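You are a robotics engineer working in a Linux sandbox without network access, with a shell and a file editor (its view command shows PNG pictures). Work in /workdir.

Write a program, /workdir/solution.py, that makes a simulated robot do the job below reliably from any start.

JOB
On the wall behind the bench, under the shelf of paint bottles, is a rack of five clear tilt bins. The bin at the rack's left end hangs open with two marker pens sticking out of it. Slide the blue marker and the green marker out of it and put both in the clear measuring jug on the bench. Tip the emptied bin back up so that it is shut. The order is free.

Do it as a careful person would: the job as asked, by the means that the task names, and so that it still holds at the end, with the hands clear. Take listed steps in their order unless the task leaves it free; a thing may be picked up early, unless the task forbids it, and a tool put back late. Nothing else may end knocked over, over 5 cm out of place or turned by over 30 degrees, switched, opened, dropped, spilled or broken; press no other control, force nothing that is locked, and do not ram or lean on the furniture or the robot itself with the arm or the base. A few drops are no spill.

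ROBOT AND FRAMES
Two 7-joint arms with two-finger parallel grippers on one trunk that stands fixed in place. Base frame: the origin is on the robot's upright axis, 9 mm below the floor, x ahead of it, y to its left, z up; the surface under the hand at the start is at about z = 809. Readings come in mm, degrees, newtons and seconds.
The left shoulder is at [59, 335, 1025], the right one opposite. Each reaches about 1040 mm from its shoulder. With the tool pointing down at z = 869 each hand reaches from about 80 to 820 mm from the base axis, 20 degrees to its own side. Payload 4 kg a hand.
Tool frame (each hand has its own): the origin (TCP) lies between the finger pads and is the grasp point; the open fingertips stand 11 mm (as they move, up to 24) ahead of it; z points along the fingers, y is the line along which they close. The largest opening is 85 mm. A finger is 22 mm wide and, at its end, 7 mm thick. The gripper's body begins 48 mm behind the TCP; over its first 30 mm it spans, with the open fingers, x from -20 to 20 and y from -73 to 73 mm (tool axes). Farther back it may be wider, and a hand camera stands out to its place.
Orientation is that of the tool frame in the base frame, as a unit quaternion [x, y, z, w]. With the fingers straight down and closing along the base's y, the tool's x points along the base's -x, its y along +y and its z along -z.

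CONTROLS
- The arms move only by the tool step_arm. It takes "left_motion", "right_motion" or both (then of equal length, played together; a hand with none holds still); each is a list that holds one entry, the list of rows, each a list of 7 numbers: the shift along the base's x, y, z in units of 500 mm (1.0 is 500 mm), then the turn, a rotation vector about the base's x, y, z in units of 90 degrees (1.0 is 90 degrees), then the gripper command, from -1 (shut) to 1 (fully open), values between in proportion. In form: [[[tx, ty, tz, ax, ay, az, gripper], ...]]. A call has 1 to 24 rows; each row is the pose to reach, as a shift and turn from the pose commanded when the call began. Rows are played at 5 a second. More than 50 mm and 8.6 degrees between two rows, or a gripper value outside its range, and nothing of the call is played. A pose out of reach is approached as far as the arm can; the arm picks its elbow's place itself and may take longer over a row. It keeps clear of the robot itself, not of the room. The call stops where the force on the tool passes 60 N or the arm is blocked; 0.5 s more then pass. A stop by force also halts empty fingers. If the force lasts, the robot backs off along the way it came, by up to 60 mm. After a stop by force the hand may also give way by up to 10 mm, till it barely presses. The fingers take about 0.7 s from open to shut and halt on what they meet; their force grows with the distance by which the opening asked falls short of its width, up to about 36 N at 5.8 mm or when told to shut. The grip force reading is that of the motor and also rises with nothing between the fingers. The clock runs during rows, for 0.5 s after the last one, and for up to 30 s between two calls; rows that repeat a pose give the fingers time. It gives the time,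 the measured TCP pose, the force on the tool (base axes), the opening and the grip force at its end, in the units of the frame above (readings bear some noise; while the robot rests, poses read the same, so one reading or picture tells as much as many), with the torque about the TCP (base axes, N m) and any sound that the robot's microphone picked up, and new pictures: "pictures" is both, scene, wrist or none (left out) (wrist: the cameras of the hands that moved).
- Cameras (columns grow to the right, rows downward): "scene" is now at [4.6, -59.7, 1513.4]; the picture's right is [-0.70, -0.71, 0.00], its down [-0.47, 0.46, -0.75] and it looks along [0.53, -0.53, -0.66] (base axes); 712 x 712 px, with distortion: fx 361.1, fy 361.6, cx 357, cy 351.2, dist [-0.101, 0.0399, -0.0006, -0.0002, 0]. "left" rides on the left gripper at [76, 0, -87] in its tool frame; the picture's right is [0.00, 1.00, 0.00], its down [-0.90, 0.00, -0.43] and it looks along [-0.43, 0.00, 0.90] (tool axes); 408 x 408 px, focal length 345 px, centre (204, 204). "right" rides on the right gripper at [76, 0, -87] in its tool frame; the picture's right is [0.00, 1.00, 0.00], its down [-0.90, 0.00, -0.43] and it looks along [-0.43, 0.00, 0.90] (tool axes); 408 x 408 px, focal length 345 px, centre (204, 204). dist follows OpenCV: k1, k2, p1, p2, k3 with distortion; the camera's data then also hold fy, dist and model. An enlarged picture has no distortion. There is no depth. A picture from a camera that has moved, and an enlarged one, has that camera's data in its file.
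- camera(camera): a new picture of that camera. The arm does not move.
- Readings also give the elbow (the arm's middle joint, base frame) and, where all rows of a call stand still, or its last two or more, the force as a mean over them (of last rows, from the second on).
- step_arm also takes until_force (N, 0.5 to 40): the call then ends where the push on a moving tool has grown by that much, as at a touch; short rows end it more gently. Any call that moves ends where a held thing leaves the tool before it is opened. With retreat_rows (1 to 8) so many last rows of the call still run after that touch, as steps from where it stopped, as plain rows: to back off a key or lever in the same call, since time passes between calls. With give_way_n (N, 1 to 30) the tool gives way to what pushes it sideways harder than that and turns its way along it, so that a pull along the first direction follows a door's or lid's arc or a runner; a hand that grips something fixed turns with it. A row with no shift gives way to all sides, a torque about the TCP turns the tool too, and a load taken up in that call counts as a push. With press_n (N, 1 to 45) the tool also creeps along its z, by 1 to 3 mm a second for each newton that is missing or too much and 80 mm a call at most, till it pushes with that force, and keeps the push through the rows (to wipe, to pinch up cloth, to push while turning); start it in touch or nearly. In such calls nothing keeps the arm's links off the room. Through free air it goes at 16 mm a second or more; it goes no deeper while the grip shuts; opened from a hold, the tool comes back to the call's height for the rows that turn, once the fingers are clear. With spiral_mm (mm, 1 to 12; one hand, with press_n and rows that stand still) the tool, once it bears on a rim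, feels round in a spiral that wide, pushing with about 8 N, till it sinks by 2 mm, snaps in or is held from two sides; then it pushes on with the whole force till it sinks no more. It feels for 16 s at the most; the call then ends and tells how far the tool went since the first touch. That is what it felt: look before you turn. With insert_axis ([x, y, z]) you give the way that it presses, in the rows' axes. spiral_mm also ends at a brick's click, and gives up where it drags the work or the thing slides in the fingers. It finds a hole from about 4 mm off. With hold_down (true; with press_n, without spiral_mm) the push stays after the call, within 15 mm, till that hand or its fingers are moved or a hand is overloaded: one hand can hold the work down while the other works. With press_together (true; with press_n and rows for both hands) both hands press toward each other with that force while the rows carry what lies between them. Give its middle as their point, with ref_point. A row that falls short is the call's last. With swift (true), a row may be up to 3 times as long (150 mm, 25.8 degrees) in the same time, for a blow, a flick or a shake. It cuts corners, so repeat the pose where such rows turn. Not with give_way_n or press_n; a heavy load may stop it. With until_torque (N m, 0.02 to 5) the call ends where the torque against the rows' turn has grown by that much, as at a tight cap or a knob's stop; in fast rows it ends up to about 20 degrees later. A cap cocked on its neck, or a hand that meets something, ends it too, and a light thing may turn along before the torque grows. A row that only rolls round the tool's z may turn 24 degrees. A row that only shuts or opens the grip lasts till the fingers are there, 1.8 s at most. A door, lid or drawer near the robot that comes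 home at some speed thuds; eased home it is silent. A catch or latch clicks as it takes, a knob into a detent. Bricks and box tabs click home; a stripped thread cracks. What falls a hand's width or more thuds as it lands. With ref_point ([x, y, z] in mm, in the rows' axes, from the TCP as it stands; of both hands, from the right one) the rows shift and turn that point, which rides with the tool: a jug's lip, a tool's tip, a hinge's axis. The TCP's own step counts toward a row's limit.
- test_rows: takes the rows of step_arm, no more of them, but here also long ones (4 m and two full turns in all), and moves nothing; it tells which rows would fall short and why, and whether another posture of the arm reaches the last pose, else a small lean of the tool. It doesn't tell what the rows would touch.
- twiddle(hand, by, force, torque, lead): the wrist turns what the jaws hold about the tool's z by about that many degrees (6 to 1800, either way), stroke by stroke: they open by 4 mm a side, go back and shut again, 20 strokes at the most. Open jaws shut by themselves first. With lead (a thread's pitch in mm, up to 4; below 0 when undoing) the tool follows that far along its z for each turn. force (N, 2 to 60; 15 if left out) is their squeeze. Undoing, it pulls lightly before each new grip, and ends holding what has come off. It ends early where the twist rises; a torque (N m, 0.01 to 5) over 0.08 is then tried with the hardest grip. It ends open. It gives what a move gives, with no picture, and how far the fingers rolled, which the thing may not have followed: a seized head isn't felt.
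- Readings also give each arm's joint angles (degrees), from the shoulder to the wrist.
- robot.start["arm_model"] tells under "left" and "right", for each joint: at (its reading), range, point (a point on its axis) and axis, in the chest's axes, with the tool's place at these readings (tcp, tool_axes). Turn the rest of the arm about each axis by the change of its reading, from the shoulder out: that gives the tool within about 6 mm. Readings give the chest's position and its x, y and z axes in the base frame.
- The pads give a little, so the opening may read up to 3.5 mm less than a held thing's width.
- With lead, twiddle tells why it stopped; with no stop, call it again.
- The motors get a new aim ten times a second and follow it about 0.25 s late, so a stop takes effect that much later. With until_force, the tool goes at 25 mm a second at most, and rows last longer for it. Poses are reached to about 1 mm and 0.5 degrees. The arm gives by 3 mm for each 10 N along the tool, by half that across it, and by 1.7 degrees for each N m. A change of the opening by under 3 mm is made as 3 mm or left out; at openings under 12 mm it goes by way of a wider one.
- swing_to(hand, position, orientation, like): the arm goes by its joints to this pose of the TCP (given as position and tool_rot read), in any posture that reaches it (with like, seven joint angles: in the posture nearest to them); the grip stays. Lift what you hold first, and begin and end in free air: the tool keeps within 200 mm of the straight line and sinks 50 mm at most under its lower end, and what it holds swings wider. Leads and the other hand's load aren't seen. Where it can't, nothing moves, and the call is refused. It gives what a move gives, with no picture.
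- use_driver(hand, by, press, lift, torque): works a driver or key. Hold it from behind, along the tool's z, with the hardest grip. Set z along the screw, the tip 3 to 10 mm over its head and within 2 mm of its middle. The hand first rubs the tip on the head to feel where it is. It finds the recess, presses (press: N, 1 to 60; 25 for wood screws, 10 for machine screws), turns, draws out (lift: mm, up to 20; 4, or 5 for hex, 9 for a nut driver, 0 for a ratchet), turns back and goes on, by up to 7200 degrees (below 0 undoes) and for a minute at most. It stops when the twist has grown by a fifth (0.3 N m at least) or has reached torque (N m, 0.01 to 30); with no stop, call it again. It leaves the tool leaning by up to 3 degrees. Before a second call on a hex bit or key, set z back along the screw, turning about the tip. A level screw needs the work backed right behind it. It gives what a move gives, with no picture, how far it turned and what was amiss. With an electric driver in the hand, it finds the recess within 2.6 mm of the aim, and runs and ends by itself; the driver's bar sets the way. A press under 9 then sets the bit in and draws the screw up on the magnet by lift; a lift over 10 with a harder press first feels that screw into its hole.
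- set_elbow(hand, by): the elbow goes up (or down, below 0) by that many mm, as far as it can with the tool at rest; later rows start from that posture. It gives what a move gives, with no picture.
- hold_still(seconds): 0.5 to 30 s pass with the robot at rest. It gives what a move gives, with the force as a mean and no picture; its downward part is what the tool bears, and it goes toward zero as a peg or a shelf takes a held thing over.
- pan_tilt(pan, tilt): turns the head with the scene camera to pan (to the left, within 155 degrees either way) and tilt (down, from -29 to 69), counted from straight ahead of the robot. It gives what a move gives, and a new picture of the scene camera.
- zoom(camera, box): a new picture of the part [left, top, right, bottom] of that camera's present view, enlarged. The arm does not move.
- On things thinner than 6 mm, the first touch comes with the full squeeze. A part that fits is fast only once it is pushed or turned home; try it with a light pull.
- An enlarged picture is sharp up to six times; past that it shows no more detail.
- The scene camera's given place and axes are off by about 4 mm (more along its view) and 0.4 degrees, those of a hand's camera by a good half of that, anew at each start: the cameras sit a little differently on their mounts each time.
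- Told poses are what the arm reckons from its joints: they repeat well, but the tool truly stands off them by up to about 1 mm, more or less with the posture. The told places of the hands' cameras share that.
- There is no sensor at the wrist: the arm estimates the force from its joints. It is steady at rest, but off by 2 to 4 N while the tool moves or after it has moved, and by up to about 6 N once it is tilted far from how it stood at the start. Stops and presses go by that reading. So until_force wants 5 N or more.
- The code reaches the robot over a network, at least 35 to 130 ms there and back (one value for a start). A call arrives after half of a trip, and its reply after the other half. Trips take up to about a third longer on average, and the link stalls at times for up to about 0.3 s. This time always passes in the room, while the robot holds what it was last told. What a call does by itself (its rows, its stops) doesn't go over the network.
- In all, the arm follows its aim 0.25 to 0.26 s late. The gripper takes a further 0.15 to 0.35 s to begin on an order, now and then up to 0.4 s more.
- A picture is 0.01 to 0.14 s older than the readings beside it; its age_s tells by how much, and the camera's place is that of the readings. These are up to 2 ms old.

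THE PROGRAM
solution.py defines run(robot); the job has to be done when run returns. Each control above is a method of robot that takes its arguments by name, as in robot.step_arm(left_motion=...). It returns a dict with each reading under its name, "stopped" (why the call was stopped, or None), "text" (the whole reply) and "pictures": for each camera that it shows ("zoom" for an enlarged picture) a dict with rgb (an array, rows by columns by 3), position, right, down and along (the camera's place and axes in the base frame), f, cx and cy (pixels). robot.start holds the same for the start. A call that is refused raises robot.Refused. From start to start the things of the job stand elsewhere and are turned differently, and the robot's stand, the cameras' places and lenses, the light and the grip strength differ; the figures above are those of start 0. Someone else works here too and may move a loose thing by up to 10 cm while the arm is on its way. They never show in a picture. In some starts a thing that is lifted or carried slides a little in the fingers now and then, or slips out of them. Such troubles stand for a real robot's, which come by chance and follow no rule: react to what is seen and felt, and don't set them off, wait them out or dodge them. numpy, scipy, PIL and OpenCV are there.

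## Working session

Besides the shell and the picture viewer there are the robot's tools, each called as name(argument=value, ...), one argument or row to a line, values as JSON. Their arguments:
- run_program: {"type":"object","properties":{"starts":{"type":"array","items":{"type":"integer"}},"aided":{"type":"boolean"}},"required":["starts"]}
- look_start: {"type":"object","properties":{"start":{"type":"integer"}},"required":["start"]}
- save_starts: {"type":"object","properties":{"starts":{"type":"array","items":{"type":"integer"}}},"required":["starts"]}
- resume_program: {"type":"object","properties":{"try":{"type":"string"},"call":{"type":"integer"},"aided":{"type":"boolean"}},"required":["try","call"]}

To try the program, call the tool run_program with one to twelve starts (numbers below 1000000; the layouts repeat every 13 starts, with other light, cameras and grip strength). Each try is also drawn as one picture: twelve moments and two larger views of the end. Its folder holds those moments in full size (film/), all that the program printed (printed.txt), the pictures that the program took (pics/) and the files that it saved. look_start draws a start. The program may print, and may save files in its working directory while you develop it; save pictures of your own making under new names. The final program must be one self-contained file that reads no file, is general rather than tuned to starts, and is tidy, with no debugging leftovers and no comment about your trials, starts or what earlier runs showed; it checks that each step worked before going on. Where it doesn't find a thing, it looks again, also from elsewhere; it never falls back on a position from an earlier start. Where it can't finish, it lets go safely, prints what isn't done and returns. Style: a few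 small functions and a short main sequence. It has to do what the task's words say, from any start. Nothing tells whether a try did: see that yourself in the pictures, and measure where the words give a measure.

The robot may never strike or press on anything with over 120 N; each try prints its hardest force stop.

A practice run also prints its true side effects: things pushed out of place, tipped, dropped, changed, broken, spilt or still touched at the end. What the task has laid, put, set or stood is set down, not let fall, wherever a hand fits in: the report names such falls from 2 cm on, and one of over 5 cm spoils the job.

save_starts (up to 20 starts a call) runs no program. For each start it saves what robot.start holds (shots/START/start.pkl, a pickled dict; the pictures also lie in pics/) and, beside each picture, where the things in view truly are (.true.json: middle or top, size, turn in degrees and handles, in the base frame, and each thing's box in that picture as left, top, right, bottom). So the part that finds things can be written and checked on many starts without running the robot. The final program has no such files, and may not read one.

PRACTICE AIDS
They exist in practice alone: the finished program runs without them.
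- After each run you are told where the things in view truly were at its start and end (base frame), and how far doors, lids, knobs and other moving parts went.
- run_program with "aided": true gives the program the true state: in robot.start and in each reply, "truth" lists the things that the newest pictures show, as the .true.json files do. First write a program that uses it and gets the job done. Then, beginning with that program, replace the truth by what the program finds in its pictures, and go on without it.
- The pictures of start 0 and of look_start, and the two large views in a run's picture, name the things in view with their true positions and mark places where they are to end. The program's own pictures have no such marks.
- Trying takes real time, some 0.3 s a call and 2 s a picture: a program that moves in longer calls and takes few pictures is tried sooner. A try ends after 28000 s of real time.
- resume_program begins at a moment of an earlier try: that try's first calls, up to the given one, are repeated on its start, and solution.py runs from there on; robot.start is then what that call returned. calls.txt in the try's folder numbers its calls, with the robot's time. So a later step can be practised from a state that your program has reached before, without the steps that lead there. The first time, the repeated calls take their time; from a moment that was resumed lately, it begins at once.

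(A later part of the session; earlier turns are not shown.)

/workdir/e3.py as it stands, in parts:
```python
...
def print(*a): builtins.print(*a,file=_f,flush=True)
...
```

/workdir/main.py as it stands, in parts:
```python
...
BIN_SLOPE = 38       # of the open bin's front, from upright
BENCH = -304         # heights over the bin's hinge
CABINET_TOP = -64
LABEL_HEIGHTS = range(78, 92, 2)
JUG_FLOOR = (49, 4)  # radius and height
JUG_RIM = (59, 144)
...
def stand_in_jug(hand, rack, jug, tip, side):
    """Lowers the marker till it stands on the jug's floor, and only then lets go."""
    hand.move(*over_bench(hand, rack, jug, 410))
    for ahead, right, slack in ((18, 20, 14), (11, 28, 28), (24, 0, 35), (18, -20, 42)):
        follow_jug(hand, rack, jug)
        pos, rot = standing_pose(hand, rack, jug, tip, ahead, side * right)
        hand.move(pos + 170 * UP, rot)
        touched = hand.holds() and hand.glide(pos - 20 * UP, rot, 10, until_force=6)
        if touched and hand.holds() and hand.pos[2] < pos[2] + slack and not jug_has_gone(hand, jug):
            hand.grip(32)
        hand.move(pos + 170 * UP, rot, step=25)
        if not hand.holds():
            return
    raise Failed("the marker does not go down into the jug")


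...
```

```bash
cd /workdir; cut -c1-175 runs/021_start1001/log.txt | grep -v camera | sed -n 12,42p; echo; cut -c1-200 runs/021_start920166/log.txt | grep -v camera | grep -E '<|stopped|REFUSED|swing|thud|short' | grep -v 'stereo.*\[\]$' | sed -n 8,70p
```

```text
  < find_rack [] (left[ 1. -1. -2.], Rack([ 885.6  144.3 1098. ],-6.1))
11 step_arm l 8 26.9 [ 444.6  251.2 1204. ] J [-62 -21 -46  95 -27  70  23] F [0.0, -1.0, 0.4] gap 85.1  
  < jug_in [] [514.1 236.8 794. ]
  < find_jug [] [514.1 236.8 794. ]
13 step_arm l 8 29.6 [ 725.4  197.  1273.6] J [-130  -29 -107   64  -45   55   21] F [-1.2, 0.1, -0.8] gap 85.1  
15 step_arm l 2 30.7 [ 717.7  127.8 1273. ] J [-122  -32 -104   61  -43   55   13] F [0.8, 2.1, -0.4] gap 85.1  
  < caps_in_stereo ['blue'] [array([ 808.5,  177.6, 1212.4])]
  < caps_in_bin [] {'blue': array([ 808.5,  177.6, 1212.4])}
17 test_rows every row is in reach
18 step_arm l 2 32.5 [ 733.8  184.7 1307.3] J [-125  -26 -107   67  -46   45   23] F [-0.7, 0.2, 0.7] gap 40.5  
19 step_arm l 13 38.3 [ 813.7  177.8 1206.5] J [-137  -36 -118   69  -60   35   33] F [-3.0, -0.1, 2.3] gap 40.5  
20 step_arm l 2 39.9 [ 814.8  177.3 1205.4] J [-137  -36 -119   69  -60   35   33] F [-1.2, 1.0, -0.3] gap 17.7  
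21 step_arm l 7 42.7 [ 733.9  186.4 1307.1] J [-126  -26 -107   67  -47   45   24] F [-0.1, 0.0, 0.9] gap 17.7  
  < take [] [-50.6  -0.5 122.6]
22 step_arm l 8 44.9 [ 445.3  243.  1204.6] J [-62 -21 -47  94 -26  69  20] F [-0.3, 1.1, -1.3] gap 17.7  
23 step_arm l 3 46.2 [ 444.2  245.5 1123.2] J [-61 -22 -50 109 -29  55  24] F [-1.5, -1.2, 0.1] gap 16.7  
  < jug_in [] [516.6 239.3 794. ]
25 test_rows every row is in reach
  < standing_pose [] ([517.9 253.9 928.8], tool(-6,32))
26 step_arm l 2 47.9 [ 518.5  253.4 1100.2] J [-91 -10 -88 104 -20  45  17] F [-0.8, 0.5, -0.6] gap 16.7  
27 step_arm l 20 55.9 [517.6 254.2 924.3] J [-136  -18 -134  126  -62   16   59] F [-1.2, -0.4, 2.1] gap 16.3  stopped in row 20 (left hand): the force on the tool changed by 
  < jug_in [] [514.1 241.8 794. ]
29 step_arm l 2 57.7 [517.6 254.2 924.2] J [-136  -19 -134  126  -62   16   59] F [-0.9, -0.4, 1.0] gap 31.9  
30 step_arm l 7 59.7 [ 517.   254.  1099.4] J [-90 -12 -85 104 -22  46  19] F [0.1, -1.7, -1.1] gap 31.9  
  < stand_in_jug [] None
31 step_arm l 2 61.5 [ 451.2  281.2 1124.1] J [-68 -21 -49 109 -33  57  34] F [-0.1, -1.1, -0.7] gap 85.1  
33 step_arm l 2 62.8 [ 443.1  211.7 1123.6] J [-68 -28 -55 107 -36  59  26] F [0.2, -0.3, 1.2] gap 85.1  
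  < caps_in_stereo ['blue'] [array([473.4, 240.4, 913.4])]
35 step_arm l 1 63.8 [ 447.7  246.6 1124.3] J [-67 -24 -52 108 -34  58  30] F [1.0, -1.0, -0.2] gap 85.1  
  < jug_in [] [511.6 244.3 794. ]
  < is_in_jug ['blue'] True

  < find_jug [] [ 398.3 -503.5  809.3]
  < caps_in_stereo ['blue'] [array([ 689.8, -562.7, 1230.8])]
  < caps_in_bin [] {'blue': array([ 689.8, -562.7, 1230.8])}
  < take [] [-51.2   1.4 122.5]
  < jug_in [] [ 400.8 -503.5  809.3]
  < standing_pose [] ([ 400.2 -486.8  944.4], tool(3,32))
26 step_arm r 20 47.1 [ 400.3 -486.4  945.3] J [ 72 -51  72 135  69  45 -35] F [0.7, -0.5, -0.3] gap 17.1  stopped in row 19 (right hand): the force on the tool changed by as much as was asked; the co
  < jug_in [] [ 400.8 -501.   809.3]
  < stand_in_jug [] None
  < caps_in_stereo ['blue'] [array([ 370. , -529.1,  926.4])]
  < jug_in [] [ 398.3 -501.   809.3]
  < is_in_jug ['blue'] True
  < move_marker ['blue'] True
  < caps_in_stereo ['green'] [array([ 685. , -612.1, 1231. ])]
  < caps_in_bin [] {'green': array([ 685. , -612.1, 1231. ])}
44 step_arm r 7 68.9 [ 610.8 -602.8 1326.3] J [ 89 -42  67  75  56  57 -14] F [0.9, -1.2, -0.4] gap 0.0 thud stopped in row 7 (right hand): the held thing left the tool; the commanded pose is now the 
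45 step_arm r 1 69.7 [ 610.8 -603.5 1326.3] J [ 89 -42  67  75  56  57 -13] F [0.6, 0.0, -1.7] gap 0.0 thud, thud, thud 
  < take raised Slipped()
  < caps_in_stereo ['green'] [array([ 369.6, -609.8,  800.7]), array([ 349.8, -739.3,  790.9])]
  < jug_in [] [ 400.8 -503.5  809.3]
  < caps_in_stereo ['green'] [array([ 369.2, -609. ,  807.6])]
  < jug_in [] [ 400.8 -503.5  809.3]
  < is_in_jug ['green'] False
  < caps_in_bin [] {}
  < caps_in_stereo ['green'] [array([ 378.1, -607.7,  842. ])]
  < caps_in_stereo ['green'] [array([ 370.6, -605.8,  818.6]), array([ 350.3, -727.3,  818. ])]
  < caps_in_stereo ['green'] [array([ 371.1, -605.4,  825.6]), array([ 350.4, -725.8,  822.1])]
  < find_fallen ['green'] ([ 371.1 -605.4  818.3], [ 350.4 -725.8  818.3])
82 test_rows right hand would fall short: row 1, 2 (row 1: joint 6 at its end (1 is at the shoulder); short by 17.0 mm and 21.0 degrees; another posture of the arm reaches the last pose)
83 swing_to REFUSED it found no way there; nothing moved
84 test_rows right hand would fall short: row 1, 2 (row 1: joint 6 at its end (1 is at the shoulder); short by 11.0 mm and 14.0 degrees; another posture of the arm reaches the last pose)
85 swing_to REFUSED it found no way there; nothing moved
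  < grasp_fallen [] ([ 351.9 -716.8  830.6], tool(80,20), [  0.    0.  302.7], [ 373.6 -590.7  818.3])
89 step_arm r 7 111.7 [ 351.8 -716.8  835. ] J [ 89 -60 121  80  33  75 112] F [-1.0, -2.0, 2.4] gap 40.3  stopped in row 7 (right hand): the force on the tool changed by as much as was asked; the com
  < take [] [113.7   0.2  61.6]
  < jug_in [] [ 400.8 -493.5  809.3]
  < jug_in [] [ 403.3 -493.5  809.3]
  < standing_pose [] ([ 398.2 -512.3  935.6], tool(43,-43))
100 step_arm r 20 133.5 [ 397.9 -512.   939.8] J [ 36  66  89  94 -24  81  96] F [1.2, -0.6, -0.8] gap 15.6  stopped in row 19 (right hand): the force on the tool changed by as much as was asked; the 
  < stand_in_jug [] None
  < caps_in_stereo ['green'] [array([ 373. , -530.8,  936.4]), array([ 425.5, -484.2,  824.9])]
  < jug_in [] [ 398.3 -496.   809.3]
  < is_in_jug ['green'] True
  < move_marker ['green'] True
  < caps_in_bin [] {}
114 step_arm r 24 152.7 [ 738.9 -592.8 1189.5] J [ 11  34  70  86 -98  53  81] F [-1.9, 0.8, -0.3] gap 0.0 thud stopped in row 22 (right hand): the force on the tool changed by as much as was asked; t
  < looks_shut [] True
  < shut_bin [] True
```

```bash
cd /workdir && python3 - <<'E'
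s=open('main.py').read()
s=s.replace('''BENCH = -304         # heights over the bin's hinge
CABINET_TOP = -64
LABEL_HEIGHTS = range(78, 92, 2)
''','''BENCH = -304         # this and the next two are heights over the bin's hinge
CABINET_TOP = -64
LABEL_HEIGHTS = range(78, 92, 2)
''')
s=s.replace('''    """Lowers the marker till it stands on the jug's floor, and only then lets go."""
''','''    """Lowers the marker till it stands on the jug's floor, and only then lets go.

    An early touch is tried again at another spot, with more slack for a slide in the fingers.
    """
''')
open('main.py','w').write(s)
E
(python3 -m pyflakes main.py || true) 2>&1 | head; cat drop.py; (cat main.py wrap.py drop.py; echo "DROP_RANGE=(1,10); SEED=7") > solution.py
```

```text
python3.13: No module named pyflakes
# ======== development only: let go once for each marker on the way, to exercise the recovery
_drop=dict(at=None,rows=0,done=True,rs=None,first=True)
_mm=move_marker
def move_marker(*a):
    _drop.update(at=int(_drop['rs'].randint(*DROP_RANGE)),rows=0,done=False); _p('drop at row',_drop['at'])
    return _mm(*a)
_fj=find_jug
def find_jug(hand,rack):
    j=_fj(hand,rack)
    if _drop['first']: _drop['first']=False; j=j+_drop['rs'].uniform(60,100)*heading(_drop['rs'].uniform(0,360)); _p('  < jug faked at',j)
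    return j
def _before(spy,name,k):
    if _drop['rs'] is None:
        _drop['rs']=np.random.RandomState((SEED+int(abs(np.sum(spy.start['pictures']['scene']['position']))*1000))%2**31)
    if name!='step_arm' or _drop['done']: return k
    h='left' if 'left_motion' in k else 'right'
    last=[d['reply'] for d in _data if d.get('call')=='step_arm']
    rows=k[h+'_motion'][0]
    if last and 12<last[-1][h+'_finger_gap']<24 and rows[0][6]==-1:
        i=_drop['at']-_drop['rows']
        if i<len(rows):
            rows=rows[:i]+[r[:6]+[-0.3] for r in rows[i:i+2]]; rows+=[rows[-1]]*2
            _drop['done']=True; _p('DROP')
            return {h+'_motion':[rows]}
        _drop['rows']+=len(rows)
    return k
```

run_program(
  starts=[26,38,57,60,3031,66],
  aided=true,
)

```text
start 26: the program ran to its end; ended at 211 s after 178 calls; force stops 0; side effects: none; picture: runs/022_start26/film.png
truly, at the start (base frame, mm): marker pen middle [864.0, -487.0, 1172.0], turned -50.0 degrees; measuring jug middle [663.0, -216.0, 876.0], turned -148.0 degrees; marker pen middle [826.0, -519.0, 1172.0], turned -50.0 degrees; first confetti bin middle [868.0, -531.0, 1151.0], turned to 38.0 degrees (shut 0.0, open 38.0); drying cabinet start key middle [495.0, -533.0, 903.0], slid to -0.0 (shut 0.0, open 4.0); wet watercolor card middle [437.0, -280.0, 804.0], turned -140.0 degrees; drying cabinet door middle [633.0, -411.0, 924.0], turned to 0.0 degrees (shut 0.0, open 115.0); filled resin mold middle [214.0, -466.0, 809.0], turned -51.0 degrees; drying cabinet middle [696.0, -539.0, 923.0], turned -140.0 degrees
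truly, at the end (base frame, mm): marker pen middle [698.0, -213.0, 873.0], turned 54.0 degrees; measuring jug middle [663.0, -216.0, 876.0], turned -148.0 degrees; marker pen middle [671.0, -193.0, 878.0], turned -33.0 degrees; first confetti bin middle [886.0, -552.0, 1145.0], turned to -0.0 degrees (shut 0.0, open 38.0); first mica bin middle [790.0, -632.0, 1145.0], turned to -0.0 degrees (shut 0.0, open 38.0); mica jar middle [815.0, -623.0, 1136.0], turned -157.0 degrees; glitter jar middle [886.0, -549.0, 1388.0], turned -155.0 degrees; glitter jar middle [837.0, -588.0, 1388.0], turned -160.0 degrees; mica jar middle [776.0, -655.0, 1136.0], turned -143.0 degrees; glitter jar middle [790.0, -630.0, 1388.0], turned -152.0 degrees; acrylic paint bottle middle [968.0, -481.0, 1413.0], turned -139.0 degrees; glitter jar middle [743.0, -669.0, 1388.0], turned -144.0 degrees; flock jar middle [719.0, -703.0, 1136.0], turned -148.0 degrees; acrylic paint bottle middle [1002.0, -452.0, 1413.0], turned -128.0 degrees; first flock bin middle [694.0, -713.0, 1145.0], turned to -0.0 degrees (shut 0.0, open 38.0); drying cabinet door middle [633.0, -411.0, 924.0], turned to 0.0 degrees (shut 0.0, open 115.0)
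truly, parts that move: first confetti bin turns from 0 (shut) to 38 (open) degrees: 38 at the start, -0 to 38 on the way, -0 at the end; drying cabinet start key slides from 0 (shut) to 4 (open) mm: -0 at the start, -0 to -0 on the way, -0 at the end; drying cabinet door turns from 0 (shut) to 115 (open) degrees: 0 at the start, 0 to 0 on the way, 0 at the end; first sand bin turns from 0 (shut) to 38 (open) degrees: -0 at the start, -0 to -0 on the way, -0 at the end; resin lamp start key slides from 0 (shut) to 4 (open) mm: -0 at the start, -0 to -0 on the way, -0 at the end; first chalk bin turns from 0 (shut) to 38 (open) degrees: -0 at the start, -0 to -0 on the way, -0 at the end; resin lamp tray slides from 0 (shut) to 105 (open) mm: 0 at the start, 0 to 0 on the way, 0 at the end; first mica bin turns from 0 (shut) to 38 (open) degrees: -0 at the start, -0 to -0 on the way, -0 at the end

start 38: the program ran to its end; ended at 174 s after 147 calls; force stops 0; side effects: none; picture: runs/022_start38/film.png
truly, at the start (base frame, mm): marker pen middle [690.0, -654.0, 1163.0], turned -7.0 degrees; measuring jug middle [406.0, -463.0, 867.0], turned -118.0 degrees; marker pen middle [684.0, -704.0, 1163.0], turned -7.0 degrees; first confetti bin middle [722.0, -683.0, 1143.0], turned to 38.0 degrees (shut 0.0, open 38.0); heat press top platen middle [637.0, 72.0, 898.0], turned to -0.8 degrees (shut 0.0, open 62.0); heat press middle [680.0, 19.0, 860.0], turned -97.0 degrees; heat press power switch middle [694.0, -86.0, 889.0], turned to -0.0 degrees (shut 0.0, open 40.0); wet watercolor card middle [237.0, -798.0, 795.0], turned -97.0 degrees; heat press plug middle [881.0, -128.0, 925.0], turned -97.0 degrees; heat press heat dial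 middle [606.0, -96.0, 893.0], turned to 0.0 degrees (shut 0.0, open 180.0); drying cabinet door middle [469.0, -758.0, 915.0], turned to 0.0 degrees (shut 0.0, open 115.0); misprinted card middle [276.0, -460.0, 795.0], turned -97.0 degrees; heat press cord middle [821.0, -114.0, 819.0]; acrylic paint bottle middle [809.0, -167.0, 1405.0], turned -104.0 degrees
truly, at the end (base frame, mm): marker pen middle [397.0, -440.0, 869.0], turned 113.0 degrees; measuring jug middle [402.0, -464.0, 867.0], turned -123.0 degrees; marker pen middle [400.0, -463.0, 869.0], turned -168.0 degrees; first confetti bin middle [750.0, -687.0, 1137.0], turned to -0.0 degrees (shut 0.0, open 38.0); glitter jar middle [748.0, -684.0, 1380.0], turned -112.0 degrees; glitter jar middle [739.0, -746.0, 1380.0], turned -117.0 degrees; mica jar middle [748.0, -787.0, 1127.0], turned -113.0 degrees; first mica bin middle [736.0, -811.0, 1137.0], turned to -0.0 degrees (shut 0.0, open 38.0); heat press top platen middle [637.0, 72.0, 898.0], turned to -0.8 degrees (shut 0.0, open 62.0); glitter jar middle [735.0, -809.0, 1380.0], turned -108.0 degrees; mica jar middle [742.0, -837.0, 1127.0], turned -100.0 degrees; acrylic paint bottle middle [761.0, -578.0, 1405.0], turned -96.0 degrees; acrylic paint bottle middle [765.0, -534.0, 1405.0], turned -85.0 degrees; glitter jar middle [726.0, -870.0, 1380.0], turned -101.0 degrees; heat press middle [680.0, 19.0, 860.0], turned -97.0 degrees; flock jar middle [733.0, -911.0, 1127.0], turned -104.0 degrees
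truly, parts that move: first confetti bin turns from 0 (shut) to 38 (open) degrees: 38 at the start, -0 to 38 on the way, -0 at the end; heat press top platen turns from 0 (shut) to 62 (open) degrees: -0.8 at the start, -0.8 to -0.8 on the way, -0.8 at the end; heat press power switch turns from 0 (shut) to 40 (open) degrees: -0 at the start, -0 to -0 on the way, -0 at the end; heat press heat dial turns from 0 (shut) to 180 (open) degrees: 0 at the start, 0 to 0 on the way, 0 at the end; drying cabinet door turns from 0 (shut) to 115 (open) degrees: 0 at the start, 0 to 0 on the way, 0 at the end; drying cabinet start key slides from 0 (shut) to 4 (open) mm: -0 at the start, -0 to -0 on the way, -0 at the end; first mica bin turns from 0 (shut) to 38 (open) degrees: -0 at the start, -0 to -0 on the way, -0 at the end; first flock bin turns from 0 (shut) to 38 (open) degrees: -0 at the start, -0 to -0 on the way, -0 at the end

start 57: the program ran to its end; ended at 158 s after 113 calls; force stops 0; side effects: none; picture: runs/022_start57/film.png
truly, at the start (base frame, mm): marker pen middle [607.0, -709.0, 1163.0], turned -43.0 degrees; measuring jug middle [261.0, -442.0, 867.0], turned -29.0 degrees; marker pen middle [573.0, -745.0, 1163.0], turned -43.0 degrees; first confetti bin middle [616.0, -751.0, 1143.0], turned to 38.0 degrees (shut 0.0, open 38.0); drying cabinet start key middle [247.0, -800.0, 895.0], slid to -0.0 (shut 0.0, open 4.0); drying cabinet door middle [368.0, -662.0, 915.0], turned to 0.0 degrees (shut 0.0, open 115.0); wet watercolor card middle [157.0, -557.0, 795.0], turned -133.0 degrees; drying cabinet middle [446.0, -782.0, 915.0], turned -133.0 degrees; filled resin mold middle [-41.0, -770.0, 801.0], turned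 -44.0 degrees; first flock bin middle [467.0, -954.0, 1137.0], turned to -0.0 degrees (shut 0.0, open 38.0); flock jar middle [490.0, -942.0, 1127.0], turned -140.0 degrees; flock jar middle [456.0, -978.0, 1127.0], turned -154.0 degrees; first mica bin middle [552.0, -862.0, 1137.0], turned to -0.0 degrees (shut 0.0, open 38.0); mica jar middle [541.0, -887.0, 1127.0], turned -136.0 degrees; first sand bin middle [382.0, -1046.0, 1137.0], turned to -0.0 degrees (shut 0.0, open 38.0); sand jar middle [405.0, -1033.0, 1127.0], turned -135.0 degrees
truly, at the end (base frame, mm): marker pen middle [255.0, -425.0, 868.0], turned -114.0 degrees; measuring jug middle [261.0, -442.0, 867.0], turned -29.0 degrees; marker pen middle [235.0, -417.0, 870.0], turned -113.0 degrees; first confetti bin middle [637.0, -771.0, 1137.0], turned to -0.0 degrees (shut 0.0, open 38.0); glitter jar middle [636.0, -767.0, 1380.0], turned -148.0 degrees; first mica bin middle [552.0, -862.0, 1137.0], turned to -0.0 degrees (shut 0.0, open 38.0); mica jar middle [575.0, -850.0, 1127.0], turned -150.0 degrees; glitter jar middle [593.0, -812.0, 1380.0], turned -153.0 degrees; mica jar middle [541.0, -887.0, 1127.0], turned -136.0 degrees; glitter jar middle [552.0, -860.0, 1380.0], turned -144.0 degrees; acrylic paint bottle middle [709.0, -690.0, 1405.0], turned -132.0 degrees; acrylic paint bottle middle [739.0, -656.0, 1405.0], turned -121.0 degrees; glitter jar middle [509.0, -904.0, 1380.0], turned -137.0 degrees; flock jar middle [490.0, -942.0, 1127.0], turned -140.0 degrees; drying cabinet door middle [368.0, -662.0, 915.0], turned to 0.0 degrees (shut 0.0, open 115.0); acrylic paint bottle middle [771.0, -622.0, 1405.0], turned -138.0 degrees
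truly, parts that move: first confetti bin turns from 0 (shut) to 38 (open) degrees: 38 at the start, -0 to 38 on the way, -0 at the end; drying cabinet start key slides from 0 (shut) to 4 (open) mm: -0 at the start, -0 to -0 on the way, -0 at the end; drying cabinet door turns from 0 (shut) to 115 (open) degrees: 0 at the start, 0 to 0 on the way, 0 at the end; first flock bin turns from 0 (shut) to 38 (open) degrees: -0 at the start, -0 to -0 on the way, -0 at the end; first mica bin turns from 0 (shut) to 38 (open) degrees: -0 at the start, -0 to -0 on the way, -0 at the end; first sand bin turns from 0 (shut) to 38 (open) degrees: -0 at the start, -0 to -0 on the way, -0 at the end; mug press clamp lever turns from 0 (shut) to 50 (open) degrees: 0 at the start, 0 to 0 on the way, 0 at the end; mug press power switch turns from 0 (shut) to 40 (open) degrees: -0 at the start, -0 to -0 on the way, -0 at the end

start 60: the program ran to its end; ended at 167 s after 114 calls; force stops 0; side effects: none; picture: runs/022_start60/film.png
truly, at the start (base frame, mm): marker pen middle [882.0, 328.0, 1168.0], turned 2.0 degrees; measuring jug middle [497.0, 280.0, 872.0], turned 116.0 degrees; marker pen middle [883.0, 278.0, 1168.0], turned 2.0 degrees; first confetti bin middle [918.0, 304.0, 1148.0], turned to 38.0 degrees (shut 0.0, open 38.0); filled resin mold middle [467.0, -270.0, 806.0], turned -4.0 degrees; misprinted card middle [444.0, 460.0, 800.0], turned -88.0 degrees; battery pack middle [571.0, -407.0, 831.0], turned -78.0 degrees; filled resin mold middle [464.0, -170.0, 806.0], turned 1.0 degrees; drying cabinet door middle [679.0, 194.0, 920.0], turned to 0.0 degrees (shut 0.0, open 115.0); wet watercolor card middle [455.0, 120.0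, 800.0], turned -88.0 degrees; wrapped mug blank middle [439.0, 630.0, 848.0], turned -88.0 degrees; striped paper sheet middle [383.0, -633.0, 800.0], its own corners [[278.0, -700.0, 800.0], [477.0, -715.0, 800.0], [488.0, -565.0, 800.0], [289.0, -551.0, 800.0]], 100% lying open
truly, at the end (base frame, mm): marker pen middle [496.0, 274.0, 869.0], turned 18.0 degrees; measuring jug middle [497.0, 280.0, 872.0], turned 116.0 degrees; marker pen middle [491.0, 250.0, 875.0], turned 6.0 degrees; first confetti bin middle [946.0, 305.0, 1141.0], turned to -0.0 degrees (shut 0.0, open 38.0); glitter jar middle [944.0, 307.0, 1385.0], turned -103.0 degrees; first mica bin middle [950.0, 180.0, 1141.0], turned to -0.0 degrees (shut 0.0, open 38.0); mica jar middle [958.0, 205.0, 1132.0], turned -105.0 degrees; glitter jar middle [944.0, 245.0, 1385.0], turned -108.0 degrees; mica jar middle [960.0, 155.0, 1132.0], turned -91.0 degrees; glitter jar middle [949.0, 182.0, 1385.0], turned -100.0 degrees; acrylic paint bottle middle [941.0, 414.0, 1410.0], turned -87.0 degrees; acrylic paint bottle middle [939.0, 458.0, 1410.0], turned -76.0 degrees; glitter jar middle [949.0, 121.0, 1385.0], turned -93.0 degrees; flock jar middle [962.0, 80.0, 1132.0], turned -96.0 degrees; drying cabinet door middle [679.0, 194.0, 920.0], turned to 0.0 degrees (shut 0.0, open 115.0); acrylic paint bottle middle [937.0, 505.0, 1410.0], turned -94.0 degrees
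truly, parts that move: first confetti bin turns from 0 (shut) to 38 (open) degrees: 38 at the start, -0 to 38 on the way, -0 at the end; drying cabinet door turns from 0 (shut) to 115 (open) degrees: 0 at the start, 0 to 0 on the way, 0 at the end; first mica bin turns from 0 (shut) to 38 (open) degrees: -0 at the start, -0 to -0 on the way, -0 at the end; first flock bin turns from 0 (shut) to 38 (open) degrees: -0 at the start, -0 to -0 on the way, -0 at the end; mug press clamp lever turns from 0 (shut) to 50 (open) degrees: 0 at the start, 0 to 0 on the way, 0 at the end; drying cabinet start key slides from 0 (shut) to 4 (open) mm: -0 at the start, -0 to -0 on the way, -0 at the end; mug press power switch turns from 0 (shut) to 40 (open) degrees: -0 at the start, -0 to -0 on the way, -0 at the end

start 3031: the program ran to its end; ended at 112 s after 98 calls; force stops 0; side effects: marker was dropped, not set down; picture: runs/022_start3031/film.png
truly, at the start (base frame, mm): marker pen middle [209.0, -947.0, 1167.0], turned -94.0 degrees; measuring jug middle [210.0, -604.0, 871.0], turned -95.0 degrees; first confetti bin middle [181.0, -981.0, 1146.0], turned to 38.0 degrees (shut 0.0, open 38.0); drying cabinet door middle [96.0, -731.0, 919.0], turned to 0.0 degrees (shut 0.0, open 115.0); drying cabinet start key middle [-88.0, -723.0, 898.0], slid to -0.0 (shut 0.0, open 4.0); drying cabinet middle [52.0, -867.0, 918.0], turned 176.0 degrees; first mica bin middle [55.0, -1000.0, 1140.0], turned to -0.0 degrees (shut 0.0, open 38.0); first flock bin middle [-70.0, -991.0, 1140.0], turned to -0.0 degrees (shut 0.0, open 38.0); flock jar middle [-46.0, -1001.0, 1131.0], turned 168.0 degrees; flock jar middle [-96.0, -998.0, 1131.0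], turned 155.0 degrees; wet watercolor card middle [45.0, -501.0, 799.0], turned 176.0 degrees; sand jar middle [-170.0, -992.0, 1131.0], turned 174.0 degrees; first sand bin middle [-195.0, -982.0, 1140.0], turned to -0.0 degrees (shut 0.0, open 38.0); glitter jar middle [56.0, -998.0, 1383.0], turned 164.0 degrees; glitter jar middle [-5.0, -993.0, 1383.0], turned 172.0 degrees; sand jar middle [-220.0, -989.0, 1131.0], turned -164.0 degrees
truly, at the end (base frame, mm): marker pen middle [213.0, -592.0, 867.0], turned -104.0 degrees; measuring jug middle [211.0, -603.0, 871.0], turned -95.0 degrees; marker pen middle [102.0, -602.0, 807.0], turned -88.0 degrees; first confetti bin middle [179.0, -1009.0, 1140.0], turned to -0.0 degrees (shut 0.0, open 38.0); glitter jar middle [182.0, -1006.0, 1383.0], turned 161.0 degrees; glitter jar middle [119.0, -1000.0, 1383.0], turned 156.0 degrees; mica jar middle [79.0, -1010.0, 1131.0], turned 159.0 degrees; first mica bin middle [55.0, -1000.0, 1140.0], turned to -0.0 degrees (shut 0.0, open 38.0); acrylic paint bottle middle [288.0, -1014.0, 1408.0], turned 177.0 degrees; glitter jar middle [56.0, -998.0, 1383.0], turned 164.0 degrees; mica jar middle [29.0, -1007.0, 1131.0], turned 173.0 degrees; acrylic paint bottle middle [332.0, -1017.0, 1408.0], turned -172.0 degrees; glitter jar middle [-5.0, -993.0, 1383.0], turned 172.0 degrees; acrylic paint bottle middle [379.0, -1020.0, 1408.0], turned 170.0 degrees; flock jar middle [-46.0, -1001.0, 1131.0], turned 168.0 degrees; drying cabinet door middle [96.0, -731.0, 919.0], turned to 0.0 degrees (shut 0.0, open 115.0)
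truly, parts that move: first confetti bin turns from 0 (shut) to 38 (open) degrees: 38 at the start, -0 to 38 on the way, -0 at the end; drying cabinet door turns from 0 (shut) to 115 (open) degrees: 0 at the start, 0 to 0 on the way, 0 at the end; drying cabinet start key slides from 0 (shut) to 4 (open) mm: -0 at the start, -0 to -0 on the way, -0 at the end; first mica bin turns from 0 (shut) to 38 (open) degrees: -0 at the start, -0 to -0 on the way, -0 at the end; first flock bin turns from 0 (shut) to 38 (open) degrees: -0 at the start, -0 to -0 on the way, -0 at the end; first sand bin turns from 0 (shut) to 38 (open) degrees: -0 at the start, -0 to -0 on the way, -0 at the end; mug press clamp lever turns from 0 (shut) to 50 (open) degrees: 0 at the start, 0 to 0 on the way, 0 at the end; mug press power switch turns from 0 (shut) to 40 (open) degrees: -0 at the start, -0 to -0 on the way, -0 at the end
Not done: the green marker is not in the jug.

start 66: the program ran to its end; ended at 152 s after 127 calls; force stops 0; side effects: none; picture: runs/022_start66/film.png
truly, at the start (base frame, mm): marker pen middle [704.0, 270.0, 1167.0], turned 6.0 degrees; measuring jug middle [344.0, 193.0, 871.0], turned -18.0 degrees; marker pen middle [709.0, 220.0, 1167.0], turned 6.0 degrees; first confetti bin middle [742.0, 249.0, 1147.0], turned to 38.0 degrees (shut 0.0, open 38.0); mug press clamp lever middle [630.0, 464.0, 974.0], turned to 0.0 degrees (shut 0.0, open 50.0); filled resin mold middle [333.0, -356.0, 805.0], turned 0.0 degrees; drying cabinet door middle [511.0, 121.0, 919.0], turned to 0.0 degrees (shut 0.0, open 115.0); filled resin mold middle [322.0, -257.0, 805.0], turned 5.0 degrees; battery pack middle [447.0, -485.0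, 830.0], turned -74.0 degrees; misprinted card middle [258.0, 370.0, 799.0], turned -84.0 degrees; wrapped mug blank middle [241.0, 539.0, 847.0], turned -84.0 degrees; mug press power switch middle [630.0, 419.0, 855.0], turned to -0.0 degrees (shut 0.0, open 40.0); resin lamp start key middle [684.0, -300.0, 892.0], slid to -0.0 (shut 0.0, open 4.0); drying cabinet start key middle [535.0, -61.0, 899.0], slid to -0.0 (shut 0.0, open 4.0); mug press middle [618.0, 538.0, 859.0], turned -84.0 degrees; resin lamp tray middle [680.0, -260.0, 823.0], slid to 0.0 (shut 0.0, open 105.0)
truly, at the end (base frame, mm): marker pen middle [312.0, 192.0, 872.0], turned 32.0 degrees; measuring jug middle [337.0, 192.0, 871.0], turned -22.0 degrees; marker pen middle [469.0, 95.0, 806.0], turned 173.0 degrees; first confetti bin middle [770.0, 252.0, 1140.0], turned to -0.0 degrees (shut 0.0, open 38.0); glitter jar middle [767.0, 254.0, 1384.0], turned -99.0 degrees; first mica bin middle [783.0, 127.0, 1140.0], turned to -0.0 degrees (shut 0.0, open 38.0); mica jar middle [789.0, 153.0, 1131.0], turned -101.0 degrees; glitter jar middle [772.0, 191.0, 1384.0], turned -104.0 degrees; mica jar middle [794.0, 103.0, 1131.0], turned -87.0 degrees; glitter jar middle [781.0, 129.0, 1384.0], turned -96.0 degrees; acrylic paint bottle middle [757.0, 360.0, 1409.0], turned -83.0 degrees; acrylic paint bottle middle [751.0, 404.0, 1409.0], turned -72.0 degrees; glitter jar middle [786.0, 68.0, 1384.0], turned -88.0 degrees; flock jar middle [802.0, 29.0, 1131.0], turned -92.0 degrees; drying cabinet door middle [511.0, 121.0, 919.0], turned to -0.0 degrees (shut 0.0, open 115.0); acrylic paint bottle middle [747.0, 450.0, 1409.0], turned -90.0 degrees
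truly, parts that move: first confetti bin turns from 0 (shut) to 38 (open) degrees: 38 at the start, -0 to 38 on the way, -0 at the end; mug press clamp lever turns from 0 (shut) to 50 (open) degrees: 0 at the start, 0 to 0 on the way, 0 at the end; drying cabinet door turns from 0 (shut) to 115 (open) degrees: 0 at the start, 0 to 0 on the way, -0 at the end; mug press power switch turns from 0 (shut) to 40 (open) degrees: -0 at the start, -0 to -0 on the way, -0 at the end; resin lamp start key slides from 0 (shut) to 4 (open) mm: -0 at the start, -0 to -0 on the way, -0 at the end; drying cabinet start key slides from 0 (shut) to 4 (open) mm: -0 at the start, -0 to -0 on the way, -0 at the end; resin lamp tray slides from 0 (shut) to 105 (open) mm: 0 at the start, 0 to 0 on the way, 0 at the end; heat press heat dial turns from 0 (shut) to 180 (open) degrees: 0 at the start, 0 to 0 on the way, 0 at the end
Not done: the green marker is not in the jug.
```

```bash
cd /workdir; cut -c1-230 runs/022_start3031/log.txt | grep -v -E 'camera|^   #' | tail -32 | head -24; echo; cut -c1-200 runs/022_start66/log.txt | grep -v -E 'camera|^   #' | tail -22 | head -10
```

```text
69 step_arm r 8 85.3 [ 179.7 -591.8 1099.2] J [ -34    1    0  104   29   88 -118] F [0.5, -1.1, -0.8] gap 84.7  
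71 step_arm r 2 86.3 [ 142.8 -533.8 1101.1] J [ -32   -7   -3  111   27   91 -121] F [-0.8, -0.6, 1.5] gap 84.7  
  < caps_in_stereo ['green'] [array([  68. , -551.4,  811.6]), array([ 139.7, -651.8,  810.1])]
  < find_fallen ['green'] ([  68.  -551.4  809.1], [ 139.7 -651.8  809.1])
73 test_rows right hand would fall short: row 2 (row 2: the arm would meet the robot's body; short by 210.0 mm and 0.0 degrees; no clear posture reaches the last pose from here; it does with the tool turned by [11.0, -16.0, 23.0] 
74 test_rows right hand would fall short: row 2 (row 2: the arm would meet the robot's body; short by 164.0 mm and 0.0 degrees; no clear posture reaches the last pose from here; it does with the tool turned by [14.0, -20.0, 17.0] 
75 test_rows right hand would fall short: row 2 (row 2: joint 4 at its end (1 is at the shoulder); short by 112.0 mm and 0.0 degrees; no clear posture reaches the last pose from here; it does with the tool turned by [8.0, -11.0, 5
76 test_rows right hand would fall short: row 2 (row 2: the arm would meet the robot's body; short by 210.0 mm and 0.0 degrees; no clear posture reaches the last pose from here; it does with the tool turned by [11.0, -16.0, 23.0] 
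77 test_rows right hand would fall short: row 2 (row 2: the arm would meet the robot's body; short by 164.0 mm and 0.0 degrees; no clear posture reaches the last pose from here; it does with the tool turned by [14.0, -20.0, 17.0] 
78 test_rows right hand would fall short: row 2 (row 2: joint 4 at its end (1 is at the shoulder); short by 112.0 mm and 0.0 degrees; no clear posture reaches the last pose from here; it does with the tool turned by [8.0, -11.0, 5
  < grasp_fallen [] None
  < move_marker ['green'] False
79 step_arm r 9 89.3 [ 232.2 -824.1 1279.3] J [-39   1  12  83  40  60 -55] F [0.7, 1.1, 1.1] gap 84.7  
81 step_arm r 2 90.3 [ 163.6 -814.9 1278. ] J [-42  -5  16  91  37  54 -47] F [1.9, 0.5, -1.9] gap 84.7  
  < caps_in_stereo ['green'] []
83 step_arm r 3 92.4 [ 234.3 -800.  1245.5] J [-39  -3   3 105  68  53 -87] F [0.9, -0.5, -0.6] gap 84.7  
85 step_arm r 2 94.2 [ 168.1 -790.6 1243.9] J [-47 -10   3 112  66  45 -81] F [0.7, -1.4, -0.5] gap 84.7  
  < caps_in_stereo ['green'] []
87 step_arm r 3 96.4 [ 229.6 -848.2 1294.3] J [-47   7  11  70  27  67 -41] F [2.1, 0.4, 0.1] gap 84.7  
89 step_arm r 2 98.2 [ 160.7 -840.4 1293.7] J [-51   1  15  76  23  63 -33] F [1.2, 0.6, -2.3] gap 84.7  
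  < caps_in_stereo ['green'] []
  < caps_in_bin [] {}
91 step_arm r 2 100.7 [ 159.8 -841.2 1293.4] J [-52   1  15  76  23  63 -33] F [0.7, -0.3, -1.9] gap 0.0  
92 test_rows every row is in reach

  < grasp_fallen [] None
  < move_marker ['green'] False
108 step_arm l 9 132.5 [ 579.7  266.2 1276.8] J [-43  -3 -55  87  15  45 -23] F [1.0, -1.6, 1.7] gap 84.8  
110 step_arm l 2 133.7 [ 587.1  196.7 1276.2] J [-28   6 -65  83  44  57 -52] F [-0.5, 0.7, 0.9] gap 84.8  
  < caps_in_stereo ['green'] []
112 step_arm l 3 135.2 [ 554.6  264.1 1241.5] J [-31 -13 -41 111  29  17 -42] F [1.1, 0.8, 3.1] gap 84.8  
114 step_arm l 2 136.3 [ 562.6  194.6 1241.7] J [-50 -12 -70 105  43  26 -62] F [0.3, -0.2, -0.6] gap 84.8  
  < caps_in_stereo ['green'] []
116 step_arm l 3 137.8 [ 605.6  269.2 1290.2] J [-27   7 -48  72  25  61 -28] F [0.7, -1.4, 4.3] gap 84.8  
118 step_arm l 2 138.8 [ 611.4  197.9 1292.6] J [-10  12 -48  67  38  69 -41] F [0.9, -1.2, 0.4] gap 84.8  
```

```bash
cd /workdir && cp main.py solution.py && python3 - <<'E'
import ast,re,collections
s=open('solution.py').read(); t=ast.parse(s)
used=collections.Counter([n.id for n in ast.walk(t) if isinstance(n,ast.Name) and isinstance(n.ctx,ast.Load)]+[n.attr for n in ast.walk(t) if isinstance(n,ast.Attribute) and isinstance(n.ctx,ast.Load)])
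defs=[n.name for n in ast.walk(t) if isinstance(n,(ast.FunctionDef,ast.ClassDef))]+[n.id for n in ast.walk(t) if isinstance(n,ast.Name) and isinstance(n.ctx,ast.Store)]+[a.asname or a.name for n in ast.walk(t) if isinstance(n,(ast.Import,ast.ImportFrom)) for a in n.names]
print('unused:',{d for d in defs if not used[d]})
print('lines',s.count('\n'),'longest',max(map(len,s.splitlines())),'longest fn',max(n.end_lineno-n.lineno+1 for n in ast.walk(t) if isinstance(n,ast.FunctionDef)))
print([l.strip() for l in s.splitlines() if re.search(r'open\(|truth|pickle|print\(|start',l)])
E
```

```text
unused: {'run', '_', '__init__'}
lines 567 longest 116 longest fn 17
['self.robot, self.side, self.reply = robot, side, robot.start', 'pan = robot.start["head pan, tilt"][0]', 'print(f"Stopped: {reason}.")', 'print(f"Not done: the {colour} marker is not in the jug.")', 'print("Not done: the bin is not shut.")']
```

run_program(
  starts=[300,301,302,303,304,305,306,307,308,309,310,311],
)

```text
start 300: the program ran to its end; ended at 113 s after 68 calls; force stops 0; side effects: none; picture: runs/023_start300/film.png
truly, at the start (base frame, mm): marker pen middle [748.0, 325.0, 1161.0], turned 6.0 degrees; measuring jug middle [389.0, 248.0, 865.0], turned -18.0 degrees; marker pen middle [753.0, 275.0, 1161.0], turned 6.0 degrees; first confetti bin middle [786.0, 304.0, 1140.0], turned to 38.0 degrees (shut 0.0, open 38.0); drying cabinet door middle [556.0, 176.0, 913.0], turned to 0.0 degrees (shut 0.0, open 115.0); filled resin mold middle [377.0, -301.0, 798.0], turned 0.0 degrees; battery pack middle [491.0, -430.0, 823.0], turned -74.0 degrees; misprinted card middle [303.0, 425.0, 793.0], turned -84.0 degrees; filled resin mold middle [367.0, -202.0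, 798.0], turned 5.0 degrees; mug press clamp lever middle [675.0, 518.0, 967.0], turned to 0.0 degrees (shut 0.0, open 50.0); wrapped mug blank middle [286.0, 594.0, 840.0], turned -84.0 degrees; wet watercolor card middle [337.0, 87.0, 793.0], turned -84.0 degrees; mug press power switch middle [674.0, 474.0, 849.0], turned to -0.0 degrees (shut 0.0, open 40.0); resin lamp start key middle [728.0, -245.0, 886.0], slid to -0.0 (shut 0.0, open 4.0)
truly, at the end (base frame, mm): marker pen middle [364.0, 254.0, 862.0], turned 111.0 degrees; measuring jug middle [387.0, 248.0, 865.0], turned -17.0 degrees; marker pen middle [380.0, 242.0, 862.0], turned 50.0 degrees; first confetti bin middle [814.0, 307.0, 1134.0], turned to -0.0 degrees (shut 0.0, open 38.0); glitter jar middle [812.0, 309.0, 1377.0], turned -99.0 degrees; mica jar middle [834.0, 208.0, 1125.0], turned -101.0 degrees; first mica bin middle [827.0, 182.0, 1134.0], turned to -0.0 degrees (shut 0.0, open 38.0); glitter jar middle [817.0, 246.0, 1377.0], turned -104.0 degrees; mica jar middle [839.0, 158.0, 1125.0], turned -87.0 degrees; acrylic paint bottle middle [801.0, 414.0, 1402.0], turned -83.0 degrees; glitter jar middle [826.0, 184.0, 1377.0], turned -96.0 degrees; acrylic paint bottle middle [796.0, 459.0, 1402.0], turned -72.0 degrees; glitter jar middle [831.0, 123.0, 1377.0], turned -88.0 degrees; acrylic paint bottle middle [791.0, 505.0, 1402.0], turned -90.0 degrees; flock jar middle [846.0, 84.0, 1125.0], turned -92.0 degrees; drying cabinet door middle [556.0, 176.0, 913.0], turned to 0.0 degrees (shut 0.0, open 115.0)
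truly, parts that move: first confetti bin turns from 0 (shut) to 38 (open) degrees: 38 at the start, -0 to 38 on the way, -0 at the end; drying cabinet door turns from 0 (shut) to 115 (open) degrees: 0 at the start, 0 to 0 on the way, 0 at the end; mug press clamp lever turns from 0 (shut) to 50 (open) degrees: 0 at the start, 0 to 0 on the way, 0 at the end; mug press power switch turns from 0 (shut) to 40 (open) degrees: -0 at the start, -0 to -0 on the way, -0 at the end; resin lamp start key slides from 0 (shut) to 4 (open) mm: -0 at the start, -0 to -0 on the way, -0 at the end; first mica bin turns from 0 (shut) to 38 (open) degrees: -0 at the start, -0 to -0 on the way, -0 at the end; first flock bin turns from 0 (shut) to 38 (open) degrees: -0 at the start, -0 to -0 on the way, -0 at the end; drying cabinet start key slides from 0 (shut) to 4 (open) mm: -0 at the start, -0 to -0 on the way, -0 at the end

start 301: the program ran to its end; ended at 107 s after 67 calls; force stops 0; side effects: none; picture: runs/023_start301/film.png
truly, at the start (base frame, mm): measuring jug middle [210.0, -604.0, 880.0], turned -95.0 degrees; first confetti bin middle [181.0, -981.0, 1155.0], turned to 38.0 degrees (shut 0.0, open 38.0); drying cabinet door middle [96.0, -731.0, 928.0], turned to 0.0 degrees (shut 0.0, open 115.0); drying cabinet start key middle [-88.0, -723.0, 907.0], slid to -0.0 (shut 0.0, open 4.0); drying cabinet middle [52.0, -867.0, 927.0], turned 176.0 degrees; first mica bin middle [55.0, -1000.0, 1149.0], turned to -0.0 degrees (shut 0.0, open 38.0); first flock bin middle [-70.0, -991.0, 1149.0], turned to -0.0 degrees (shut 0.0, open 38.0); flock jar middle [-46.0, -1001.0, 1140.0], turned 168.0 degrees; flock jar middle [-96.0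, -998.0, 1140.0], turned 155.0 degrees; wet watercolor card middle [45.0, -501.0, 808.0], turned 176.0 degrees; sand jar middle [-170.0, -992.0, 1140.0], turned 174.0 degrees; first sand bin middle [-195.0, -982.0, 1149.0], turned to -0.0 degrees (shut 0.0, open 38.0); glitter jar middle [-5.0, -993.0, 1392.0], turned 172.0 degrees; sand jar middle [-220.0, -989.0, 1140.0], turned -164.0 degrees; mug press clamp lever middle [412.0, -908.0, 982.0], turned to 0.0 degrees (shut 0.0, open 50.0)
truly, at the end (base frame, mm): marker pen middle [212.0, -582.0, 874.0], turned -103.0 degrees; measuring jug middle [210.0, -604.0, 880.0], turned -95.0 degrees; marker pen middle [192.0, -571.0, 881.0], turned -176.0 degrees; first confetti bin middle [179.0, -1009.0, 1149.0], turned to -0.0 degrees (shut 0.0, open 38.0); glitter jar middle [182.0, -1006.0, 1392.0], turned 161.0 degrees; first mica bin middle [55.0, -1000.0, 1149.0], turned to -0.0 degrees (shut 0.0, open 38.0); mica jar middle [79.0, -1010.0, 1140.0], turned 159.0 degrees; glitter jar middle [119.0, -1000.0, 1392.0], turned 156.0 degrees; mica jar middle [29.0, -1007.0, 1140.0], turned 173.0 degrees; glitter jar middle [56.0, -998.0, 1392.0], turned 164.0 degrees; acrylic paint bottle middle [288.0, -1014.0, 1417.0], turned 177.0 degrees; acrylic paint bottle middle [332.0, -1017.0, 1417.0], turned -172.0 degrees; glitter jar middle [-5.0, -993.0, 1392.0], turned 172.0 degrees; flock jar middle [-46.0, -1001.0, 1140.0], turned 168.0 degrees; drying cabinet door middle [96.0, -731.0, 928.0], turned to 0.0 degrees (shut 0.0, open 115.0); first flock bin middle [-70.0, -991.0, 1149.0], turned to -0.0 degrees (shut 0.0, open 38.0)
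truly, parts that move: first confetti bin turns from 0 (shut) to 38 (open) degrees: 38 at the start, -0 to 38 on the way, -0 at the end; drying cabinet door turns from 0 (shut) to 115 (open) degrees: 0 at the start, 0 to 0 on the way, 0 at the end; drying cabinet start key slides from 0 (shut) to 4 (open) mm: -0 at the start, -0 to -0 on the way, -0 at the end; first mica bin turns from 0 (shut) to 38 (open) degrees: -0 at the start, -0 to -0 on the way, -0 at the end; first flock bin turns from 0 (shut) to 38 (open) degrees: -0 at the start, -0 to -0 on the way, -0 at the end; first sand bin turns from 0 (shut) to 38 (open) degrees: -0 at the start, -0 to -0 on the way, -0 at the end; mug press clamp lever turns from 0 (shut) to 50 (open) degrees: 0 at the start, 0 to 0 on the way, 0 at the end; mug press power switch turns from 0 (shut) to 40 (open) degrees: -0 at the start, -0 to -0 on the way, -0 at the end

start 302: the program ran to its end; ended at 118 s after 68 calls; force stops 1, the hardest at 62 N; side effects: none; picture: runs/023_start302/film.png
truly, at the start (base frame, mm): marker pen middle [807.0, -146.0, 1167.0], turned 3.0 degrees; measuring jug middle [422.0, -205.0, 871.0], turned 75.0 degrees; marker pen middle [810.0, -196.0, 1167.0], turned 3.0 degrees; first confetti bin middle [844.0, -169.0, 1146.0], turned to 38.0 degrees (shut 0.0, open 38.0); drying cabinet door middle [608.0, -286.0, 919.0], turned to 0.0 degrees (shut 0.0, open 115.0); wet watercolor card middle [386.0, -366.0, 799.0], turned -87.0 degrees; misprinted card middle [349.0, 273.0, 799.0], turned -87.0 degrees; wrapped mug blank middle [357.0, 143.0, 846.0], turned -87.0 degrees; heat press heat dial middle [627.0, 389.0, 896.0], turned to 0.0 degrees (shut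 0.0, open 180.0); coaster blank middle [338.0, 453.0, 800.0], turned 1.0 degrees; drying cabinet start key middle [624.0, -469.0, 898.0], slid to -0.0 (shut 0.0, open 4.0); heat press top platen middle [629.0, 560.0, 902.0], turned to -0.8 degrees (shut 0.0, open 62.0); heat press power switch middle [713.0, 414.0, 893.0], turned to -0.0 degrees (shut 0.0, open 40.0); coaster blank middle [329.0, 602.0, 800.0], turned 4.0 degrees; drying cabinet middle [748.0, -312.0, 918.0], turned -87.0 degrees
truly, at the end (base frame, mm): marker pen middle [414.0, -219.0, 867.0], turned 14.0 degrees; measuring jug middle [422.0, -205.0, 871.0], turned 74.0 degrees; marker pen middle [403.0, -241.0, 875.0], turned -51.0 degrees; first confetti bin middle [872.0, -167.0, 1140.0], turned to -0.0 degrees (shut 0.0, open 38.0); glitter jar middle [870.0, -165.0, 1383.0], turned -102.0 degrees; first mica bin middle [879.0, -292.0, 1140.0], turned to -0.0 degrees (shut 0.0, open 38.0); mica jar middle [887.0, -267.0, 1131.0], turned -103.0 degrees; glitter jar middle [872.0, -228.0, 1383.0], turned -107.0 degrees; mica jar middle [890.0, -317.0, 1131.0], turned -90.0 degrees; glitter jar middle [878.0, -291.0, 1383.0], turned -98.0 degrees; acrylic paint bottle middle [864.0, -59.0, 1408.0], turned -86.0 degrees; acrylic paint bottle middle [860.0, -14.0, 1408.0], turned -75.0 degrees; glitter jar middle [880.0, -352.0, 1383.0], turned -91.0 degrees; flock jar middle [894.0, -392.0, 1131.0], turned -94.0 degrees; drying cabinet door middle [608.0, -286.0, 919.0], turned to 0.0 degrees (shut 0.0, open 115.0); acrylic paint bottle middle [858.0, 32.0, 1408.0], turned -92.0 degrees
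truly, parts that move: first confetti bin turns from 0 (shut) to 38 (open) degrees: 38 at the start, -0 to 38 on the way, -0 at the end; drying cabinet door turns from 0 (shut) to 115 (open) degrees: 0 at the start, 0 to 0 on the way, 0 at the end; heat press heat dial turns from 0 (shut) to 180 (open) degrees: 0 at the start, 0 to 0 on the way, 0 at the end; drying cabinet start key slides from 0 (shut) to 4 (open) mm: -0 at the start, -0 to -0 on the way, -0 at the end; heat press top platen turns from 0 (shut) to 62 (open) degrees: -0.8 at the start, -0.8 to -0.8 on the way, -0.8 at the end; heat press power switch turns from 0 (shut) to 40 (open) degrees: -0 at the start, -0 to -0 on the way, -0 at the end; first mica bin turns from 0 (shut) to 38 (open) degrees: -0 at the start, -0 to -0 on the way, -0 at the end; first flock bin turns from 0 (shut) to 38 (open) degrees: -0 at the start, -0 to -0 on the way, -0 at the end

start 303: the program ran to its end; ended at 107 s after 68 calls; force stops 0; side effects: none; picture: runs/023_start303/film.png
truly, at the start (base frame, mm): marker pen middle [768.0, -370.0, 1176.0], turned 3.0 degrees; measuring jug middle [415.0, -405.0, 880.0], turned 122.0 degrees; marker pen middle [770.0, -420.0, 1176.0], turned 3.0 degrees; first confetti bin middle [805.0, -393.0, 1155.0], turned to 38.0 degrees (shut 0.0, open 38.0); drying cabinet door middle [568.0, -509.0, 928.0], turned to 0.0 degrees (shut 0.0, open 115.0); mug press clamp lever middle [704.0, -173.0, 982.0], turned to 0.0 degrees (shut 0.0, open 50.0); heat press top platen middle [593.0, 337.0, 910.0], turned to -0.8 degrees (shut 0.0, open 62.0); coaster blank middle [294.0, 381.0, 809.0], turned 4.0 degrees; coaster blank middle [302.0, 231.0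, 809.0], turned 1.0 degrees; mug press power switch middle [701.0, -218.0, 864.0], turned to -0.0 degrees (shut 0.0, open 40.0); heat press heat dial middle [591.0, 166.0, 905.0], turned to 0.0 degrees (shut 0.0, open 180.0); misprinted card middle [327.0, -248.0, 808.0], turned -87.0 degrees; first mica bin middle [839.0, -516.0, 1149.0], turned to -0.0 degrees (shut 0.0, open 38.0); mug press middle [695.0, -99.0, 867.0], turned -87.0 degrees; heat press middle [644.0, 292.0, 872.0], turned -87.0 degrees; drying cabinet middle [708.0, -536.0, 927.0], turned -87.0 degrees
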